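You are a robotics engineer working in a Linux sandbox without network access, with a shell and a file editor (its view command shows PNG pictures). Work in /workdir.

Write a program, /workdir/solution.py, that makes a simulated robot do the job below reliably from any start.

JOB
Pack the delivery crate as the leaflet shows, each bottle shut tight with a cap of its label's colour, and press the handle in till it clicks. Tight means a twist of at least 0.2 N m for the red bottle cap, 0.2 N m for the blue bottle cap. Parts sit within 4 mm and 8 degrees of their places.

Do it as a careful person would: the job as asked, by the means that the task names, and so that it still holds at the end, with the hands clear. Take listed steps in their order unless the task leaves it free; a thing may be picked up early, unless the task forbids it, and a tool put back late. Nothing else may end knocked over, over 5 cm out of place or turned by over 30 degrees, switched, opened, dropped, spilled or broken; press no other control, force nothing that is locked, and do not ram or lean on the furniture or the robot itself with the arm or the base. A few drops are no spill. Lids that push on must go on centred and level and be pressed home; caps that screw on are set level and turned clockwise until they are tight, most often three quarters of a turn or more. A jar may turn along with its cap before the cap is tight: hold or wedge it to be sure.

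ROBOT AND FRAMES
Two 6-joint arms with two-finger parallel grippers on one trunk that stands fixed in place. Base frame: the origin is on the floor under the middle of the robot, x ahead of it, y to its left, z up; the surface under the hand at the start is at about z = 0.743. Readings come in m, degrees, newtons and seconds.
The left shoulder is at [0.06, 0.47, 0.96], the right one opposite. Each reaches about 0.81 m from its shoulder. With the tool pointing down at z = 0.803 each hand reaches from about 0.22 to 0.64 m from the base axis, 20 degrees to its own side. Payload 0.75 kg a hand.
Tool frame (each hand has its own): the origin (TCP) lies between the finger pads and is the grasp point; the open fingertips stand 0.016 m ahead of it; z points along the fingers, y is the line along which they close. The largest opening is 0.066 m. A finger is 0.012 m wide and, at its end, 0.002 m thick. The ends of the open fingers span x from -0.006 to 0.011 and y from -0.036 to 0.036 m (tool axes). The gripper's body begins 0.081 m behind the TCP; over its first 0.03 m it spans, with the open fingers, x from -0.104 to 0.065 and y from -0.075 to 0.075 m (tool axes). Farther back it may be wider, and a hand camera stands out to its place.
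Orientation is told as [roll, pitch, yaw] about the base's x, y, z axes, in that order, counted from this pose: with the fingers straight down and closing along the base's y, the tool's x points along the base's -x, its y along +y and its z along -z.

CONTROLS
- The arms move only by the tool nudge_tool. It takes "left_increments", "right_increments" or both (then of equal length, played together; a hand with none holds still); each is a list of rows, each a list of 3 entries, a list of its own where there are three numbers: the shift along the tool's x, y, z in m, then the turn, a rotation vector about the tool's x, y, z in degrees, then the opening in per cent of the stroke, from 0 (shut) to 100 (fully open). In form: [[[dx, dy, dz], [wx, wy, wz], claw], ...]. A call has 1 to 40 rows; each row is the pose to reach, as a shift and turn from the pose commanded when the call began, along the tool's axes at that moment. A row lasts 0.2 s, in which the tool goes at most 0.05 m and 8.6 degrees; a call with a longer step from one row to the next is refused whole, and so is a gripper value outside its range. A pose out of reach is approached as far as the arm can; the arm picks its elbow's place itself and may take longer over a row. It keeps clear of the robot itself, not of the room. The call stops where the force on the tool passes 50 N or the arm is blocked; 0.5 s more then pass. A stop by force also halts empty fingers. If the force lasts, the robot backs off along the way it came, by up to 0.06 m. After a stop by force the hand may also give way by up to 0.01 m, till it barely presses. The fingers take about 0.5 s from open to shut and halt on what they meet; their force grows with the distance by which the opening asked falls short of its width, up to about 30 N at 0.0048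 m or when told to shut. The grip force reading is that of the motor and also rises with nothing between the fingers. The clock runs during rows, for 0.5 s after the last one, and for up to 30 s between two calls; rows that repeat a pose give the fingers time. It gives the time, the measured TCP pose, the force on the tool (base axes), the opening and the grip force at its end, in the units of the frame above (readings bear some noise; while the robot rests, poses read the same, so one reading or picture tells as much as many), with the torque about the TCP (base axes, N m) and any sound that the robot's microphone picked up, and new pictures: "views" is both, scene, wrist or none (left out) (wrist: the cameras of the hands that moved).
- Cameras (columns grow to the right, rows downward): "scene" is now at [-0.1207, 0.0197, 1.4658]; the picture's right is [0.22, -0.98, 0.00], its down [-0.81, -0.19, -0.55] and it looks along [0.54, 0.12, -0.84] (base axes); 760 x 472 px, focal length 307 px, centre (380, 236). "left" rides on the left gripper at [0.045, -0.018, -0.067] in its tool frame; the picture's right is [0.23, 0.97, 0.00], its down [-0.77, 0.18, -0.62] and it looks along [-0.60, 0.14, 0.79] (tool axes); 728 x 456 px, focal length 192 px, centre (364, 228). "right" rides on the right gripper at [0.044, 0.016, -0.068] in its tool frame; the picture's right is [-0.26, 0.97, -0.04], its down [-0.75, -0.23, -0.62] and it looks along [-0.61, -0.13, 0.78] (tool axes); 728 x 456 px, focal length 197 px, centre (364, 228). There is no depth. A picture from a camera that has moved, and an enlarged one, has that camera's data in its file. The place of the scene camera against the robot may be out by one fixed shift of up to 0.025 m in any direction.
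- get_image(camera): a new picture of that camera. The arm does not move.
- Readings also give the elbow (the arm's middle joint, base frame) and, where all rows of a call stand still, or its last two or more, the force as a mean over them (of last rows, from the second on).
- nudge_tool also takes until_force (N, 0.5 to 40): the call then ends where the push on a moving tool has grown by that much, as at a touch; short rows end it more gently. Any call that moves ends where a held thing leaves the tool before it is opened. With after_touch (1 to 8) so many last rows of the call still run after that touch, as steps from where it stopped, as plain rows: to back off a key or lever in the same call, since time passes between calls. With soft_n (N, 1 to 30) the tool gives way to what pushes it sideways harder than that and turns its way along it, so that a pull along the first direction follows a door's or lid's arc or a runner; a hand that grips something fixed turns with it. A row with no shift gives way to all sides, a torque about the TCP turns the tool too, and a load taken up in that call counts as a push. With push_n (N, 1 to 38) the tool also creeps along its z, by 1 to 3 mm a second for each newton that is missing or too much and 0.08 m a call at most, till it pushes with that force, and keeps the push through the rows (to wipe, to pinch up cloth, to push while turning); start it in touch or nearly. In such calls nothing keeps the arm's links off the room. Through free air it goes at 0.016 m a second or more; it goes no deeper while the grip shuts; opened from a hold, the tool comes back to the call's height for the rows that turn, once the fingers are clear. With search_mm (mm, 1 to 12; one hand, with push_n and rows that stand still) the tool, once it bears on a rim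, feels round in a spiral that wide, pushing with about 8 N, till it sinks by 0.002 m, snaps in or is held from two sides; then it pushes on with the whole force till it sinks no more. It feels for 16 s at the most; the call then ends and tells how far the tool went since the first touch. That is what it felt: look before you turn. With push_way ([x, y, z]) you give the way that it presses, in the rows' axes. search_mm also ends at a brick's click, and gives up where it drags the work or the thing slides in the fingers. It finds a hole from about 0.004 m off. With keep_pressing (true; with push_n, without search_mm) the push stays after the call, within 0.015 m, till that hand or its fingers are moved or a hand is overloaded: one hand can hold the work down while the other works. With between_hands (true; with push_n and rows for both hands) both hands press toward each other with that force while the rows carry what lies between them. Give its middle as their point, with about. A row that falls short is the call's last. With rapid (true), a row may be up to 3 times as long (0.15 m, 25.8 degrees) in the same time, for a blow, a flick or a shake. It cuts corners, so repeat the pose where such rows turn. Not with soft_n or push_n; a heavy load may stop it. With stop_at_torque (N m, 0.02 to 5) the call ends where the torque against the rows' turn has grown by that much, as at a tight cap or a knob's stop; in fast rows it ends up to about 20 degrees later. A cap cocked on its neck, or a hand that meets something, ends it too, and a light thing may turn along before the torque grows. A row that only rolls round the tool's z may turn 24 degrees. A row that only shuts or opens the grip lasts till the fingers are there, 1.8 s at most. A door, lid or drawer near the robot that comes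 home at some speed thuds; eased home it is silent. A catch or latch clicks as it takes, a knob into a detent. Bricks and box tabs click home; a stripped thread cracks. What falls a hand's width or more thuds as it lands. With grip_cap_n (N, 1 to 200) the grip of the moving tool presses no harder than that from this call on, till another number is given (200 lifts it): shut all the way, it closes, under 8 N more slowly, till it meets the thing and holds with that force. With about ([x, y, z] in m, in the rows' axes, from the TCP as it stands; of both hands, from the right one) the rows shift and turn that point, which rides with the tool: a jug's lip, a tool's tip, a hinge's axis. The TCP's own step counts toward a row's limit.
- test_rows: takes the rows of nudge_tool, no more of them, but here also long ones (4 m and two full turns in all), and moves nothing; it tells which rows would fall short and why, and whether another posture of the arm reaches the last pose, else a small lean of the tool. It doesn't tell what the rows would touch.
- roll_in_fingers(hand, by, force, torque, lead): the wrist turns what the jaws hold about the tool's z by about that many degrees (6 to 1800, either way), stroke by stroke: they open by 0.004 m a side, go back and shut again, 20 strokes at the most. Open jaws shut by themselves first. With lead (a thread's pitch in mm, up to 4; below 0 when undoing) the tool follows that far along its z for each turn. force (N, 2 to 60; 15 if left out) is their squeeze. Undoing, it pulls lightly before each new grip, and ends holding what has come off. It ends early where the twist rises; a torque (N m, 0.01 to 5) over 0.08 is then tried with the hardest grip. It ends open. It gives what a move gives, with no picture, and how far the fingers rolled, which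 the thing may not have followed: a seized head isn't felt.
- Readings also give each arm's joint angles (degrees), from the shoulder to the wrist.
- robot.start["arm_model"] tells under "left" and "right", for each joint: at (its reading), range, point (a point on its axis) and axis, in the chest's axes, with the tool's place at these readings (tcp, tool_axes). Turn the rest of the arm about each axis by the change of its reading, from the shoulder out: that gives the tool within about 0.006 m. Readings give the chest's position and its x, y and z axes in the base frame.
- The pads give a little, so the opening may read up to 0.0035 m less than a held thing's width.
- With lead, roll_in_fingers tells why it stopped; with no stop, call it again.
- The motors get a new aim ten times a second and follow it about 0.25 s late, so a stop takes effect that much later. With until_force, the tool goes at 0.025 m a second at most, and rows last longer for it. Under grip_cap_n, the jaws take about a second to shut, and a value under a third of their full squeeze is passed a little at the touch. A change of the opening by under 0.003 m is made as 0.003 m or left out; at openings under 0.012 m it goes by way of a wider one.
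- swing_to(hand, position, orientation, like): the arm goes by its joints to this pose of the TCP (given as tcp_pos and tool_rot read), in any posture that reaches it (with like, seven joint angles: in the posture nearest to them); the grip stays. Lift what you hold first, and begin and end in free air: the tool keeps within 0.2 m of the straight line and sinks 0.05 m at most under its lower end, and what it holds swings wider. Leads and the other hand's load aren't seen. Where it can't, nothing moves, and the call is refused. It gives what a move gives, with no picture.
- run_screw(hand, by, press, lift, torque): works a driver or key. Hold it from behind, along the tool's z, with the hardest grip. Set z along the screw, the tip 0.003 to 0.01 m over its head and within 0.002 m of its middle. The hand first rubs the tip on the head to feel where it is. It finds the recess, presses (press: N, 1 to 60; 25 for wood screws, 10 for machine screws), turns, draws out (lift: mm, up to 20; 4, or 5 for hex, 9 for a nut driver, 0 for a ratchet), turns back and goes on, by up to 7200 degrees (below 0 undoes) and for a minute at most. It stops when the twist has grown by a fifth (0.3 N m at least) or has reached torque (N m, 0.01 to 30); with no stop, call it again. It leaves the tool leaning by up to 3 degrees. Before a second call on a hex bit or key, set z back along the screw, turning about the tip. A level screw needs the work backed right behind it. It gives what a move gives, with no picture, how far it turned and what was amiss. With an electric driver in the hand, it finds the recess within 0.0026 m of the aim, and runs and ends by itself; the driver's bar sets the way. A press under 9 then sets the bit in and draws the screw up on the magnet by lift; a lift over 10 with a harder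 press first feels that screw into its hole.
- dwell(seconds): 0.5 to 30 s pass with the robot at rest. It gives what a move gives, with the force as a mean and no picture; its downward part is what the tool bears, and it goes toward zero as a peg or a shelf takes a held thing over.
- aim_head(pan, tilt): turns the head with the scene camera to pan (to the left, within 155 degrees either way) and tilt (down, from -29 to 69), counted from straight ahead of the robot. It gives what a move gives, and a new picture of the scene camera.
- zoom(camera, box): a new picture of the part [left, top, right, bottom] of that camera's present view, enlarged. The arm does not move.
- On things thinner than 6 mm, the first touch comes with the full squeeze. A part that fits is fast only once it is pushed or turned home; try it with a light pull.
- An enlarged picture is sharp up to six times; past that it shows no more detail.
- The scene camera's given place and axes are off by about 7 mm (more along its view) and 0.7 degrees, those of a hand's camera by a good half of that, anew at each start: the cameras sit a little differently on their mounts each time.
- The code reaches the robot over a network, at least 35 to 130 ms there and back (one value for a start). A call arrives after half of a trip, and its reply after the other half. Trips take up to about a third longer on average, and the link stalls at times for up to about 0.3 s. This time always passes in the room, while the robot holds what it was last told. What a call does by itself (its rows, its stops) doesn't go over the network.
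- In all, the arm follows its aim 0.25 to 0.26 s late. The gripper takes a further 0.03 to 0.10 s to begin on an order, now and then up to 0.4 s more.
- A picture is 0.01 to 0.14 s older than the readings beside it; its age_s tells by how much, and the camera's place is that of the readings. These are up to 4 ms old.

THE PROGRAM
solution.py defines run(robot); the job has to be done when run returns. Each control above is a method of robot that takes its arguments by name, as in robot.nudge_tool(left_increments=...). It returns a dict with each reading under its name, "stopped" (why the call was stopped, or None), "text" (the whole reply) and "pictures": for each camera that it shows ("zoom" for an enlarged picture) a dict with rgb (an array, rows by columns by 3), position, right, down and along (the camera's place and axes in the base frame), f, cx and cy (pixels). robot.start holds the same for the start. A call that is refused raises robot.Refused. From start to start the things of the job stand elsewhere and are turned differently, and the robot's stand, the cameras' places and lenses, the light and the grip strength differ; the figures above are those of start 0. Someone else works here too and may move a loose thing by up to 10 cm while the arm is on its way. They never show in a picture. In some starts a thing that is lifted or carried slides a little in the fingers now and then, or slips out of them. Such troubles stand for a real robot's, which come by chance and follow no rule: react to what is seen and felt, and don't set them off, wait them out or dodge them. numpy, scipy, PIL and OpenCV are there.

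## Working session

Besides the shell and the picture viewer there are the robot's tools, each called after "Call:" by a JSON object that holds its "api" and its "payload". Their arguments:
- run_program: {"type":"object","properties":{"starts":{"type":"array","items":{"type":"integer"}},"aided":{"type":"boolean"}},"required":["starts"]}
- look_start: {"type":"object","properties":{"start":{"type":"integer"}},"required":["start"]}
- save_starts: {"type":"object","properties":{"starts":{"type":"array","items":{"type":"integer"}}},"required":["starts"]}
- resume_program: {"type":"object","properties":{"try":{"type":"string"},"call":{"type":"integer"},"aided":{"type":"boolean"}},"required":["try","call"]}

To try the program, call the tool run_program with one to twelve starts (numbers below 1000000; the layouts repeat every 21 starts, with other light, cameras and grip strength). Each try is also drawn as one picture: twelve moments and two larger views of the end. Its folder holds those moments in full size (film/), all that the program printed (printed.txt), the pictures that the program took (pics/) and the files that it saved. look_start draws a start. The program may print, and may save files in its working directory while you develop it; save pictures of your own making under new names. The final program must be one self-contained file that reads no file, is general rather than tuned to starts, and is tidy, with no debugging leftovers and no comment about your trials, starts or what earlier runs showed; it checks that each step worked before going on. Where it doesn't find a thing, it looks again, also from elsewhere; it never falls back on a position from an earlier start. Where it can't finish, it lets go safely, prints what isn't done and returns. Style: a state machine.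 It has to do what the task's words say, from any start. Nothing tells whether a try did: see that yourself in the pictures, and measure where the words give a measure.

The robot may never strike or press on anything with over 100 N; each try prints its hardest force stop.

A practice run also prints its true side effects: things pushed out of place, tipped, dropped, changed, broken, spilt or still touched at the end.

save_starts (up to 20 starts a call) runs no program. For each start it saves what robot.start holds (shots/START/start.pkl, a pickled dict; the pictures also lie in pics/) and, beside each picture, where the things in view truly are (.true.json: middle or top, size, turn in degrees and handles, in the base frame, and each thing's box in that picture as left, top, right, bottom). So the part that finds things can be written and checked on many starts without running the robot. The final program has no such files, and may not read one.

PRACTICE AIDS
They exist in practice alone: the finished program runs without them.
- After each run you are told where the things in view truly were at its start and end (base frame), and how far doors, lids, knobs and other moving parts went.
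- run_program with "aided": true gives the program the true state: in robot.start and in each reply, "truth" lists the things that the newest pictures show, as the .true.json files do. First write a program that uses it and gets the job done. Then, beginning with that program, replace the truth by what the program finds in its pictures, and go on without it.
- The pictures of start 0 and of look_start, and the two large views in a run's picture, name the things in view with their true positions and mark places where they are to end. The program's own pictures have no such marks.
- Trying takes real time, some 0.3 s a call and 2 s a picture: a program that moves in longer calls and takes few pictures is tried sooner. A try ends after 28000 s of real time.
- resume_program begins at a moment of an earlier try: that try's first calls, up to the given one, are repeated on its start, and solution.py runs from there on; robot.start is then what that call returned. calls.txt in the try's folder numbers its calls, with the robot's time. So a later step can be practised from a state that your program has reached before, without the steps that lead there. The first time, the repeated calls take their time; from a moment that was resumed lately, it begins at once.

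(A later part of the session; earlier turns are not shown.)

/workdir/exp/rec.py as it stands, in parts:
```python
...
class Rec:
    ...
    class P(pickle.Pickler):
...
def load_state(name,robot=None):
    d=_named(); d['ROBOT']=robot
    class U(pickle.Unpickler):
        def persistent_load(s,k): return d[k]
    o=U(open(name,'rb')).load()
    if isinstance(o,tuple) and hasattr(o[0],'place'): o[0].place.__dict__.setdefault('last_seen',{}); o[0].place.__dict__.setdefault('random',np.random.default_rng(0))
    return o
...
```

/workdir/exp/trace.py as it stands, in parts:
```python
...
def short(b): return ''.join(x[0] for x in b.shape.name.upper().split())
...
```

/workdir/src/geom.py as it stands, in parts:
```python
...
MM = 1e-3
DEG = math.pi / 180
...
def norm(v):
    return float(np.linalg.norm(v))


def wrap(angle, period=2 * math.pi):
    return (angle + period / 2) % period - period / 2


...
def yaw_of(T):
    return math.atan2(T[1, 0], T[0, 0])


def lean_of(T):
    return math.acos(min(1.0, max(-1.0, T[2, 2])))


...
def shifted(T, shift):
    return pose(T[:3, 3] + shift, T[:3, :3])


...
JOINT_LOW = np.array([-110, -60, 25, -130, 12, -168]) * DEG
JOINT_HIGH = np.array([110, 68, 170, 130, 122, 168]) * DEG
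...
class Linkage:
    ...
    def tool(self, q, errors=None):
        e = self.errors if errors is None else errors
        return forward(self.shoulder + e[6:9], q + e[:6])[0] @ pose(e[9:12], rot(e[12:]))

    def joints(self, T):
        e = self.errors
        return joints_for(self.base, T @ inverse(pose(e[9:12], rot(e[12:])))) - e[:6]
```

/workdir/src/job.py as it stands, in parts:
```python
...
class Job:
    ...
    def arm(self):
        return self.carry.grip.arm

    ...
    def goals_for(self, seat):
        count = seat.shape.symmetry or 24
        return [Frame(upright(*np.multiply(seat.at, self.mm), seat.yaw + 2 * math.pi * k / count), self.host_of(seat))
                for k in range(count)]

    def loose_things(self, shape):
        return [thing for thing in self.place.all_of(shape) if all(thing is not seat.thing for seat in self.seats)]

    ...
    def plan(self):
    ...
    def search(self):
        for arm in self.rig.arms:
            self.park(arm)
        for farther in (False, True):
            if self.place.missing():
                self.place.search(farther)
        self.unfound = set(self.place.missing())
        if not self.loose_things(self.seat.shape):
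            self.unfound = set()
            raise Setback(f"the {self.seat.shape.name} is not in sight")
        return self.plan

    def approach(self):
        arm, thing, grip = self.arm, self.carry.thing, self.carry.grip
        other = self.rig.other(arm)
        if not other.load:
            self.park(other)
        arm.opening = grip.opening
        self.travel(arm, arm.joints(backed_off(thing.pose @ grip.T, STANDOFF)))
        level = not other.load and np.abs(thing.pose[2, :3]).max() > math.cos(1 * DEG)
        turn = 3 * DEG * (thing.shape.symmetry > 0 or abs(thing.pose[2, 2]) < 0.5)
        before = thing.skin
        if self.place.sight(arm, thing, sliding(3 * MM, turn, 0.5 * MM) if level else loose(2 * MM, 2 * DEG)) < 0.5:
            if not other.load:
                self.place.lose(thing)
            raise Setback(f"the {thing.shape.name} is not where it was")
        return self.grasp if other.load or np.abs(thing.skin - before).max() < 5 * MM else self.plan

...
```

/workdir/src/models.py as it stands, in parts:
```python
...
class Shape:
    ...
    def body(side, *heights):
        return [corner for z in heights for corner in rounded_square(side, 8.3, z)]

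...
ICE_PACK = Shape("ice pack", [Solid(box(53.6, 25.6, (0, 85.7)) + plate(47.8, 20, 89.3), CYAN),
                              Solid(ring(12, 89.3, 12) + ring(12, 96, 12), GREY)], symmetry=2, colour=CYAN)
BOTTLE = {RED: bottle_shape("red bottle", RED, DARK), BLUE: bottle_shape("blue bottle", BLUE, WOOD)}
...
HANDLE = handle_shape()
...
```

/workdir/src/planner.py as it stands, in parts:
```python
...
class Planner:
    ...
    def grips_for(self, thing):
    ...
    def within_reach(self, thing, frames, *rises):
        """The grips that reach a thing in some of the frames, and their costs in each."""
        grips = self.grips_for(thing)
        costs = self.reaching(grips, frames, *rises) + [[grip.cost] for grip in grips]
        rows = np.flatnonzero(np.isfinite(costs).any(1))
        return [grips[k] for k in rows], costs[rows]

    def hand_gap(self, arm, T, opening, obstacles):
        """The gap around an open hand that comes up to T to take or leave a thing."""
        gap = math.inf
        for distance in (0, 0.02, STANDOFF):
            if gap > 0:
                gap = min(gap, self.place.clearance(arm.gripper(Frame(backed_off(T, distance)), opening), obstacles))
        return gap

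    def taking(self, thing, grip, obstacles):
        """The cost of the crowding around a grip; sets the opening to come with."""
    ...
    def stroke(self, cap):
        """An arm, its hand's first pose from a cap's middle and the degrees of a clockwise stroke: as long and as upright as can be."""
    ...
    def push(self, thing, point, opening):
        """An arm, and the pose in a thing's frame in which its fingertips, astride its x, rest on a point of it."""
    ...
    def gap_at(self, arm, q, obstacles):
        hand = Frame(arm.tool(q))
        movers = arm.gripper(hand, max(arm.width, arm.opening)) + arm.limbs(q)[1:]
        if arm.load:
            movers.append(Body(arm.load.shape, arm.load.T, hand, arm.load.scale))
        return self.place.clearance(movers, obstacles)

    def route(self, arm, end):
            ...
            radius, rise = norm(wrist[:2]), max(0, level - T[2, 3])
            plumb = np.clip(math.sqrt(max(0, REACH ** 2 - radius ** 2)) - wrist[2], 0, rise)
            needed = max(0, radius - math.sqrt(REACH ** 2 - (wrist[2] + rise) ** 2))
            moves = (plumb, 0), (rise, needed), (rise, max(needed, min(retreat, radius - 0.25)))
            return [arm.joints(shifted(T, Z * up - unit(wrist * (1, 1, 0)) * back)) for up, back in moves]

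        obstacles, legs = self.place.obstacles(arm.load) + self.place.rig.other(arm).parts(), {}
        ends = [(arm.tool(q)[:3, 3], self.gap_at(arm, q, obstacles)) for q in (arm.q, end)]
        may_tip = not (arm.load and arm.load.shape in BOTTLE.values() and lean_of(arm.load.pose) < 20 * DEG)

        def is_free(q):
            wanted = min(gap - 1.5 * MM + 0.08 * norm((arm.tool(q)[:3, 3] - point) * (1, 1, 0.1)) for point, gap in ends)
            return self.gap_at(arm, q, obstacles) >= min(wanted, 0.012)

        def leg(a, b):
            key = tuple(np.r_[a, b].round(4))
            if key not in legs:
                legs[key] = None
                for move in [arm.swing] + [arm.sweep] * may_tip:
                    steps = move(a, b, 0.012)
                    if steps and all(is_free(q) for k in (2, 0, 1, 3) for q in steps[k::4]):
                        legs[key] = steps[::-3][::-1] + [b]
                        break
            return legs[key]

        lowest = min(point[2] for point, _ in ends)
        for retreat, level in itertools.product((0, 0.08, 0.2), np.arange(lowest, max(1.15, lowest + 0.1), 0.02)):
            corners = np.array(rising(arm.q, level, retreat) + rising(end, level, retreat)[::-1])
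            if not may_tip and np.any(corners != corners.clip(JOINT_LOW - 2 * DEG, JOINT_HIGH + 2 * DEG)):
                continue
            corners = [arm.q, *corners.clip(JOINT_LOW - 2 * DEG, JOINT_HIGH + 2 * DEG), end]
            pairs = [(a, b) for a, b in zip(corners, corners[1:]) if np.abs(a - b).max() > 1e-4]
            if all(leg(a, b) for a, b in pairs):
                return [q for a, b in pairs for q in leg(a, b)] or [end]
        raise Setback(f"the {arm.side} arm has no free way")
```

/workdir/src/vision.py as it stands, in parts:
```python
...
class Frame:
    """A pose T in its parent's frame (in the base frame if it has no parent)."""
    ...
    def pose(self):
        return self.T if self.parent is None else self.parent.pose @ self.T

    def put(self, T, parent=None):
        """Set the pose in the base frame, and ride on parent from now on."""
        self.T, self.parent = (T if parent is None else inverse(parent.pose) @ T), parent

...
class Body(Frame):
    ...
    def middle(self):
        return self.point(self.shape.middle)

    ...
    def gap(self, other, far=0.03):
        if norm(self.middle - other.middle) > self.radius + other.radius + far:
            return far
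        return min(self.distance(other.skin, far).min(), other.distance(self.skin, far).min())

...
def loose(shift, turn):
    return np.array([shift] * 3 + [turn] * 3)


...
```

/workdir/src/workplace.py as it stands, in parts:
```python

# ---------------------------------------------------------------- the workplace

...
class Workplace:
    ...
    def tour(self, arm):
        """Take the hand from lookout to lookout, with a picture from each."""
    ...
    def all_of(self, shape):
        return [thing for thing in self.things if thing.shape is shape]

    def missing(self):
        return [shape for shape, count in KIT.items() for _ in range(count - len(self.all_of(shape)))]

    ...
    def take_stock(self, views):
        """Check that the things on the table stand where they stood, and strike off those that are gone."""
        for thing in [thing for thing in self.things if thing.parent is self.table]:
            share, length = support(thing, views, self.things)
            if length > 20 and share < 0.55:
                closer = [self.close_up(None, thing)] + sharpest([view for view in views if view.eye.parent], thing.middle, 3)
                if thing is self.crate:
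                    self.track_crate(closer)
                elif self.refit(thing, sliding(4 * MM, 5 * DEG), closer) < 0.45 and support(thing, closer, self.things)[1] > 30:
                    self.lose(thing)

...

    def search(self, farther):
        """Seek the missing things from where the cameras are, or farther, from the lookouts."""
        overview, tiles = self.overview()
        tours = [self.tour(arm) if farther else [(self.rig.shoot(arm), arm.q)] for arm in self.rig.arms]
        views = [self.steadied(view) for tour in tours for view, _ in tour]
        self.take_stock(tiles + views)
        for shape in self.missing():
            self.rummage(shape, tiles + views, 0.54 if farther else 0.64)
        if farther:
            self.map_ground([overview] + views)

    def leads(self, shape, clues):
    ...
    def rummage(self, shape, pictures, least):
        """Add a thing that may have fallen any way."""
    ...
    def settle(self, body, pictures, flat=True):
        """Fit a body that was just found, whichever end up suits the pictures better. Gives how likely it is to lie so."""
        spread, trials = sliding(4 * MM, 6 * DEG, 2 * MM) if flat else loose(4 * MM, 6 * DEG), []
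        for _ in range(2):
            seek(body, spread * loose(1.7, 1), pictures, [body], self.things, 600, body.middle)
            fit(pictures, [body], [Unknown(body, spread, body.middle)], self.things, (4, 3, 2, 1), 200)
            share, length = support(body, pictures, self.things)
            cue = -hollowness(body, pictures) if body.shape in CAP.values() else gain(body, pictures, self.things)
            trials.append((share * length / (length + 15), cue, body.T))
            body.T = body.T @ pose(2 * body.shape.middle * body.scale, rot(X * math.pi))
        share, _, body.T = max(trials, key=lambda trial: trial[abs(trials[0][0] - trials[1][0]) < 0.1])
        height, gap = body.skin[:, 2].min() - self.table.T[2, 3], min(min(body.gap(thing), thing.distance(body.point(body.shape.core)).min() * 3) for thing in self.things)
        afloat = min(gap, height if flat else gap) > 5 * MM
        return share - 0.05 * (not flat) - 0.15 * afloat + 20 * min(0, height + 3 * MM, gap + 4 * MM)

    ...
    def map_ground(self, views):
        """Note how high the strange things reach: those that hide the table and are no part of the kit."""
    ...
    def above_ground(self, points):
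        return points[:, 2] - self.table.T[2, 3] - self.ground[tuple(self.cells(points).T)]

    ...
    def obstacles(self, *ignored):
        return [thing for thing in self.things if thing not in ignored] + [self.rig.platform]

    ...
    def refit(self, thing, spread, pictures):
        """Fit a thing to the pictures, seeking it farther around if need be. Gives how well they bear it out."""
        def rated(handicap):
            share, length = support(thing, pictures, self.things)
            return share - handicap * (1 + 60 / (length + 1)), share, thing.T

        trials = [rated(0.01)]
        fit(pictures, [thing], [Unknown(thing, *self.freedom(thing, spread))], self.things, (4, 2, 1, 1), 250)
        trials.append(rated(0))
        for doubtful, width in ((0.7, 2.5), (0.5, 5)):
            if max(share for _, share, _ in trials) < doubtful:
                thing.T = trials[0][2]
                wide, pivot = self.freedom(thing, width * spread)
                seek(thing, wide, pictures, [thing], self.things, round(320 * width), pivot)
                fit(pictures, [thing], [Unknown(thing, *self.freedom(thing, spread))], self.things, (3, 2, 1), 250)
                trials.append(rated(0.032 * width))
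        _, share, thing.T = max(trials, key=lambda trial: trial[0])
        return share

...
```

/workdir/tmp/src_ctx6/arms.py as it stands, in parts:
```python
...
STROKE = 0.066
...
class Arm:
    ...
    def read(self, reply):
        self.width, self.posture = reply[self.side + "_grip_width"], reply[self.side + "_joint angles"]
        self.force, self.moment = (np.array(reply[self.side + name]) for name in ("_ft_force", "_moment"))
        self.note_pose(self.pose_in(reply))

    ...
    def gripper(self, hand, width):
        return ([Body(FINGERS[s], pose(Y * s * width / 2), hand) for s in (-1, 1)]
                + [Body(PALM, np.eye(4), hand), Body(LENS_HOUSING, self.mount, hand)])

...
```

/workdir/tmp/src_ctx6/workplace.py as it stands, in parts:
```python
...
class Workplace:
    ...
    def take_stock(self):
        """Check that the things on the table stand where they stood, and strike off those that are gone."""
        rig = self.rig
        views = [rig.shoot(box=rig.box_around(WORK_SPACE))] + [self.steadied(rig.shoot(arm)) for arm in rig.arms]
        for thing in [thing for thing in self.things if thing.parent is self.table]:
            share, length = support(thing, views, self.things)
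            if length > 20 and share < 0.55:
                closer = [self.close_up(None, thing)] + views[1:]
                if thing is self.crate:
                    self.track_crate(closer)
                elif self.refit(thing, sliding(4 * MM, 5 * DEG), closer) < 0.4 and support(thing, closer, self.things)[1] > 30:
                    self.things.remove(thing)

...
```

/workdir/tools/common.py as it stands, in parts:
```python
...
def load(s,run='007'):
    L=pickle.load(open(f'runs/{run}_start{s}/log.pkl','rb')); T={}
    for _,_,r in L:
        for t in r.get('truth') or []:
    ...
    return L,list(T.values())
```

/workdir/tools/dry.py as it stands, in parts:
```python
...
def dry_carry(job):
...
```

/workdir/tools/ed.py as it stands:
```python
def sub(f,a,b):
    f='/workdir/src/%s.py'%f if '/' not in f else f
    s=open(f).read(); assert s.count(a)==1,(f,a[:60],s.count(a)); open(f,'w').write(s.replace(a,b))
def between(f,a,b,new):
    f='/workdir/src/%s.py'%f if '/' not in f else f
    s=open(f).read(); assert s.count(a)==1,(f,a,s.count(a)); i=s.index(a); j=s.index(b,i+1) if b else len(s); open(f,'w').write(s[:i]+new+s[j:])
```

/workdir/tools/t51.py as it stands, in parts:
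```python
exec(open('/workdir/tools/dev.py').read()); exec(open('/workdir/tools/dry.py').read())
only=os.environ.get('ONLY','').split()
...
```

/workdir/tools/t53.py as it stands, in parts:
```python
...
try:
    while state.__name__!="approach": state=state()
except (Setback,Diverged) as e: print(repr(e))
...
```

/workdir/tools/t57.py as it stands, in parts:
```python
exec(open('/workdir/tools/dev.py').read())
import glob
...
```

```bash
cd /workdir && PYTHONPATH=tools python3 - <<'E'
from ed import *
sub('workplace','''                trials.append(rated(0.032 * width))
''','''                trials += [trial for trial in [rated(0.032 * width)] if trial[1] > 0.52]
''')
sub('workplace','closer) < 0.45 and','closer) < 0.4 and')
sub('job','loose(2 * MM, 2 * DEG)) < 0.5:','loose(2 * MM, 2 * DEG)) < 0.45:')
sub('workplace','''    def search(self, farther):
        """Seek the missing things from where the cameras are, or farther, from the lookouts."""
        overview, tiles = self.overview()
        tours = [self.tour(arm) if farther else''','''    def search(self, effort):
        """Seek the missing things: at first from where the cameras are, with more effort from the lookouts and less strictly."""
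        overview, tiles = self.overview()
        tours = [self.tour(arm) if effort % 2 else''')
sub('workplace','''        for shape in self.missing():
            self.rummage(shape, tiles + views, 0.54 if farther else 0.64)
        if farther:
            self.map_ground([overview] + views)
''','''        missing = self.missing()
        for shape in missing:
            self.rummage(shape, tiles + views, 0.4 + 0.23 * 0.6 ** effort)
        if effort % 2 and self.missing() != missing:
            self.map_ground([overview] + views)
''')
sub('workplace','- 0.15 * afloat + 20','- 0.15 * (afloat or self.above_ground(body.middle[None])[0] < 0) + 20')
sub('job','''        for farther in (False, True):
            if self.place.missing():
                self.place.search(farther)
''','''        for effort in range(4):
            if self.place.missing() and (effort < 2 or self.seat.shape in self.place.missing()):
                self.place.search(effort)
''')
E
cat > tools/t27.py <<'E'
exec(open('/workdir/tools/dev.py').read()); exec(open('/workdir/tools/dry.py').read())
for s in map(int,sys.argv[1:]):
    job,_=load_state(f'/workdir/tmp/j{s}.pkl'); w=job.place; out='%d:'%s; t0=time.time()
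    while True:
        try:
            if job.plan().__name__!='approach': break
            c=job.carry; r=dry_carry(job)
            if c.cost>3.5 or 'SEAT' not in r or 'NOWAY' in r: out+=' | %s[%.0f]%s'%(short(c.thing),c.cost,r)
            if job.depth and job.seat.host:
                a,f,n=job.planner.stroke(c.thing)
                if n<70 or lean_of(f)<145*DEG: out+=' | stroke t%.0f %d'%(180-lean_of(f)/DEG,n)
            if job.depth and job.seat.shape is HANDLE: job.planner.push(c.thing,Z*169.8*job.mm,.01)
        except Setback as e:
            out+=' | FAIL %s'%e; st=job.seat
            if not st.thing: g=job.goals_for(st)[0]; st.thing=job.loose_things(st.shape)[0]; st.thing.put(g.pose,g.parent)
            st.done=True
    print(out,'%.0fs'%(time.time()-t0),flush=True)
E
cd tools; export OMP_NUM_THREADS=1; python3 t27.py 13 14 15 16 8 > ../tmp/a.txt 2>&1 & python3 t27.py 17 18 19 20 10 > ../tmp/b.txt 2>&1; wait; cat ../tmp/a.txt ../tmp/b.txt
```

```text
13: | H[6] r w18 t0/90>SEAT 31s
14: | C[-5] l w11 t0/0>table0 | H[5] r w19 t20/54>air l w19 t45/20>SEAT 38s
15: | LD[4] l w6 t10/24>air r w6 t20/30>SEAT | SD[4] l w6 t20/20>SEAT | IP[3] r w25 t0/0>table0 | stroke t35 60 | H[6] r w8 t0/39>air l w19 t34/31>SEAT 21s
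16: | IP[4] r w50 t20/20>table0 | H[7] r w18 t20/54>air l w18 t40/10>SEAT 21s
8: | RC[6] l w37 t20/20>table0 | RB[3] r w31 t10/10>table0 | RB[4] r w31 t50/50>SEAT NOWAY(load True) | H[5] r w21 t10/54>air l w21 t41/30>SEAT 25s
17: | H[6] r w19 t30/40>air l w19 t48/25>SEAT 20s
18: | IP[8] r w24 t50/50>table0 | FAIL no hand can bring the ice pack | H[7] r w19 t20/54>air l w19 t40/10>SEAT 18s
19: | H[5] r w21 t20/38>air l w21 t54/33>SEAT 21s
20: | IP[3] r w24 t10/10>table0 | H[6] r w19 t10/54>air l w19 t41/30>SEAT 20s
10: | LD[4] l w6 t10/24>air r w6 t20/30>SEAT | RB[2] r w31 t30/30>table0 | IP[7] r w27 t50/50>table0 | stroke t35 60 | H[6] r w21 t30/40>air l w21 t46/41>SEAT 22s
```

```bash
cd /workdir && PYTHONPATH=tools python3 - <<'E'
from ed import *
sub('planner','''        may_tip = not (arm.load and arm.load.shape in BOTTLE.values() and lean_of(arm.load.pose) < 20 * DEG)
''','''        may_spill = arm.load and arm.load.shape in BOTTLE.values() and lean_of(arm.load.pose) < 12 * DEG
''')
sub('planner','''            return self.gap_at(arm, q, obstacles) >= min(wanted, 0.012)
''','''            tipped = may_spill and lean_of(arm.tool(q) @ arm.load.T) > 15 * DEG
            return not tipped and self.gap_at(arm, q, obstacles) >= min(wanted, 0.012)
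''')
sub('planner','for move in [arm.swing] + [arm.sweep] * may_tip:','for move in (arm.swing, arm.sweep):')
sub('planner','''            if not may_tip and np.any(corners != corners.clip(JOINT_LOW - 2 * DEG, JOINT_HIGH + 2 * DEG)):
                continue
''','')
E
cat > tools/t58.py <<'E'
exec(open('/workdir/tools/dev.py').read())
job,_=load_state('/workdir/tmp/j18.pkl'); w=job.place; P=job.planner
for t in w.all_of(ICE_PACK):
    d=t.middle-job.rig.right.shoulder; print(t.middle,'r %.3f'%norm(d[:2]),'rel yaw %.0f'%(wrap(yaw_of(t.pose)-math.atan2(d[1],d[0]),math.pi)/DEG),[(short(o),round(o.gap(t,.1)/MM)) for o in w.things if o is not t and o.gap(t,.1)<.08])
    g,c=P.within_reach(t,[t],0,.03); print(len(g))
    for k in np.argsort(c[:,0])[:14]:
        T=t.pose@g[k].T; a=g[k].arm; print('  ',a.side[0],'w%.0f'%(g[k].width/MM),'cost %.1f %.1f'%(g[k].cost,c[k,0]),'tilt %.0f'%(180-lean_of(T)/DEG),'self %.1f'%(min(t.gap(p) for p in a.gripper(Frame(T),STROKE))/MM),'hand %.1f'%(P.hand_gap(a,T,.06,w.obstacles(t))/MM),'%.1f'%P.taking(t,g[k],w.obstacles(t)))
E
cd tools; export OMP_NUM_THREADS=1; python3 t58.py & python3 t27.py 8; wait
```

```text
[ 0.72 -0.09  0.78] r 0.758 rel yaw 51 [('IP', 26)]
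0
[ 0.66 -0.05  0.78] r 0.736 rel yaw -44 [('IP', 26), ('RB', 40)]
8
   r w24 cost 2.4 4.5 tilt 50 self 10.6 hand 20.0 0.2
   r w24 cost 2.4 4.5 tilt 50 self 10.6 hand 20.0 0.2
   r w24 cost 2.4 4.8 tilt 60 self 10.7 hand 20.0 0.2
   r w24 cost 2.4 4.8 tilt 60 self 10.7 hand 20.0 0.2
   r w24 cost 3.5 5.4 tilt 50 self 7.8 hand 20.0 0.4
   r w24 cost 2.4 5.6 tilt 70 self 10.5 hand 0.6 1.5
   r w24 cost 2.4 5.6 tilt 70 self 10.5 hand 20.0 0.2
   r w24 cost 3.5 5.7 tilt 50 self 7.8 hand 20.0 0.4
8: | RC[6] l w37 t20/20>table0 | RB[3] r w31 t10/10>table0 | RB[4] r w31 t50/50>SEAT | H[5] r w21 t10/54>air l w21 t41/30>SEAT 27s
```

```bash
cd /workdir && cat > tools/t58.py <<'E'
exec(open('/workdir/tools/dev.py').read())
job,_=load_state('/workdir/tmp/j18.pkl'); w=job.place; P=job.planner; t=w.all_of(ICE_PACK)[0]; a=job.rig.right
print(a.linkage.errors[:6]/DEG,a.linkage.errors[6:9]/MM)
for g in P.grips_for(t):
    T=t.pose@g.T; q=a.joints(np.array([T,shifted(T,Z*.03)]))/DEG
    if g.arm is a and q[0,2]>15 and T[2,2]<-.1 and T[2,0]>0: print('w%.0f c%.1f tilt %.0f'%(g.width/MM,g.cost,180-lean_of(T)/DEG),q.round().tolist())
E
cd tools; export OMP_NUM_THREADS=1; python3 t58.py; grep -h -A4 "APPROACH.* IP cost [3-9]" ../runs/0{26,30}*/trace.txt | grep -v "GRASP\|--" | cut -c1-70
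```

```text
[-0.14 -0.03 -0.    1.91 -0.33  0.48] [2.22 0.11 0.23]
w24 c2.4 tilt 60 [[22.0, 77.0, 26.0, 54.0, 36.0, 110.0], [22.0, 73.0, 29.0, 53.0, 37.0, 112.0]]
w24 c2.4 tilt 70 [[21.0, 76.0, 35.0, 83.0, 33.0, 82.0], [21.0, 71.0, 38.0, 81.0, 33.0, 84.0]]
w24 c2.4 tilt 80 [[21.0, 79.0, 36.0, 105.0, 37.0, 62.0], [21.0, 74.0, 40.0, 104.0, 37.0, 63.0]]
w24 c3.5 tilt 50 [[26.0, 75.0, 24.0, 24.0, 36.0, 145.0], [26.0, 71.0, 25.0, 23.0, 38.0, 146.0]]
w24 c3.5 tilt 60 [[25.0, 69.0, 41.0, 57.0, 21.0, 111.0], [25.0, 66.0, 43.0, 53.0, 22.0, 116.0]]
w24 c3.5 tilt 70 [[25.0, 70.0, 48.0, 105.0, 21.0, 64.0], [25.0, 65.0, 50.0, 100.0, 20.0, 69.0]]
w24 c3.5 tilt 80 [[24.0, 73.0, 49.0, 131.0, 30.0, 39.0], [24.0, 68.0, 52.0, 129.0, 29.0, 41.0]]
w51 c1.7 tilt 60 [[38.0, 78.0, 23.0, -57.0, 38.0, -112.0], [38.0, 74.0, 26.0, -56.0, 39.0, -114.0]]
w51 c1.7 tilt 70 [[39.0, 76.0, 33.0, -85.0, 34.0, -84.0], [39.0, 72.0, 37.0, -84.0, 35.0, -86.0]]
w51 c1.7 tilt 80 [[39.0, 80.0, 34.0, -107.0, 38.0, -65.0], [39.0, 74.0, 39.0, -106.0, 38.0, -65.0]]
298 APPROACH right IP cost 4.1 open 64 tilt 30 30 (0, -30.8, 10)
304 fit 0.97 ok IP[0.5 0.4 1.0 0 0 0.1] 
306 shut 29.1
311 fit 0.87 IP[0.4 0.5 1.6 0 0 14.9] 
227 APPROACH left IP cost 4.4 open 60 tilt 40 40 (0, -30.8, 10)
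232 fit 0.94 ok 
234 shut 23.5
239 fit 0.88 ok IP[-2.9 -3.1 1.8 -3.6 -0.4 -11.8] 
213 APPROACH right IP cost 3.2 open 66 tilt 40 40 (0, 30.8, 10)
219 fit 0.92 
221 shut 55.5
222 move err [-1.3 -0.9 -4.0 -0.1 0.5 -0.1] F [0 0 -5] w 55.5
286 APPROACH right IP cost 7.3 open 63 tilt 50 50 table
291 fit 0.96 ok 
293 shut 27.3
294 move err [-0.9 -1.4 -7.3 -0.5 0.6 0] F [1 0 -4] w 27.1
224 APPROACH left IP cost 4.9 open 48 tilt 40 40 table
229 fit 0.97 ok IP[0 0.1 0.9 0 0 -0.5] 
231 shut 22.7
232 move err [0.9 -1.6 3.9 -0.7 -0.5 0] F [6 -5 -2] w 22.7
183 APPROACH right IP cost 3.7 open 50 tilt 10 10 table
189 fit 0.92 
191 shut 25.7
196 fit 0.91 IP[0.5 -1.5 1.4 -1.2 0 -0.3] 
256 APPROACH left IP cost 5.3 open 62 tilt 50 50 (0, -30.8, 10)
261 fit 0.88 ok IP[-1.1 1.9 0.5 0 0 -0.5] 
263 shut 29.2
268 fit 0.89 ok IP[-6.3 -2.0 0.7 -0.9 0 11.3] trim [2.1 0.2 -1.0] 
```

```bash
cd /workdir && ls src exp tools && wc src/*.py && cat build.sh
```

```text
exp:
base.py
e1.py
e10.py
e11.py
e12.py
e13.py
e14.py
e15.py
e16.py
e17.py
e18.py
e19.py
e2.py
e20.py
e3.py
e4.py
e5.py
e6.py
e7.py
e8.py
e9.py
rec.py
trace.py

src:
ORDER
arms.py
geom.py
job.py
models.py
planner.py
vision.py
workplace.py

tools:
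bundle.py
common.py
cp.py
dev.py
dropset.py
dry.py
dump.py
ed.py
ev.sh
fric.py
jerr.py
layouts.py
mont.py
reach.py
rp.py
shapefit.py
t1.py
t10.py
t11.py
t12.py
t13.py
t14.py
t15.py
t16.py
t17.py
t18.py
t19.py
t2.py
t20.py
t21.py
t22.py
t23.py
t24.py
t25.py
t26.py
t27.py
t28.py
t29.py
t3.py
t30.py
t31.py
t32.py
t4.py
t40.py
t41.py
t42.py
t43.py
t44.py
t45.py
t46.py
t47.py
t48.py
t49.py
t5.py
t50.py
t51.py
t52.py
t53.py
t54.py
t55.py
t56.py
t57.py
t58.py
t6.py
t7.py
t8.py
t9.py
tr.sh
tt.py
   234   1379  11542 src/arms.py
   160    678   4963 src/geom.py
   407   1992  18552 src/job.py
   152    985   7674 src/models.py
   305   2249  17465 src/planner.py
   566   3657  30607 src/vision.py
   377   2639  22412 src/workplace.py
  2201  13579 113215 total
#!/bin/bash
# build.sh            -> final solution.py ; build.sh eN -> dev build with exp/rec.py and exp/eN.py
cd /workdir
cat $(for m in $(cat src/ORDER); do echo src/$m.py; done) > solution.py
if [ -n "$1" ]; then cat exp/rec.py tools/common.py >> solution.py; for e in "$@"; do cat exp/$e.py >> solution.py; done; fi
python3 -m py_compile solution.py && wc -l solution.py
```

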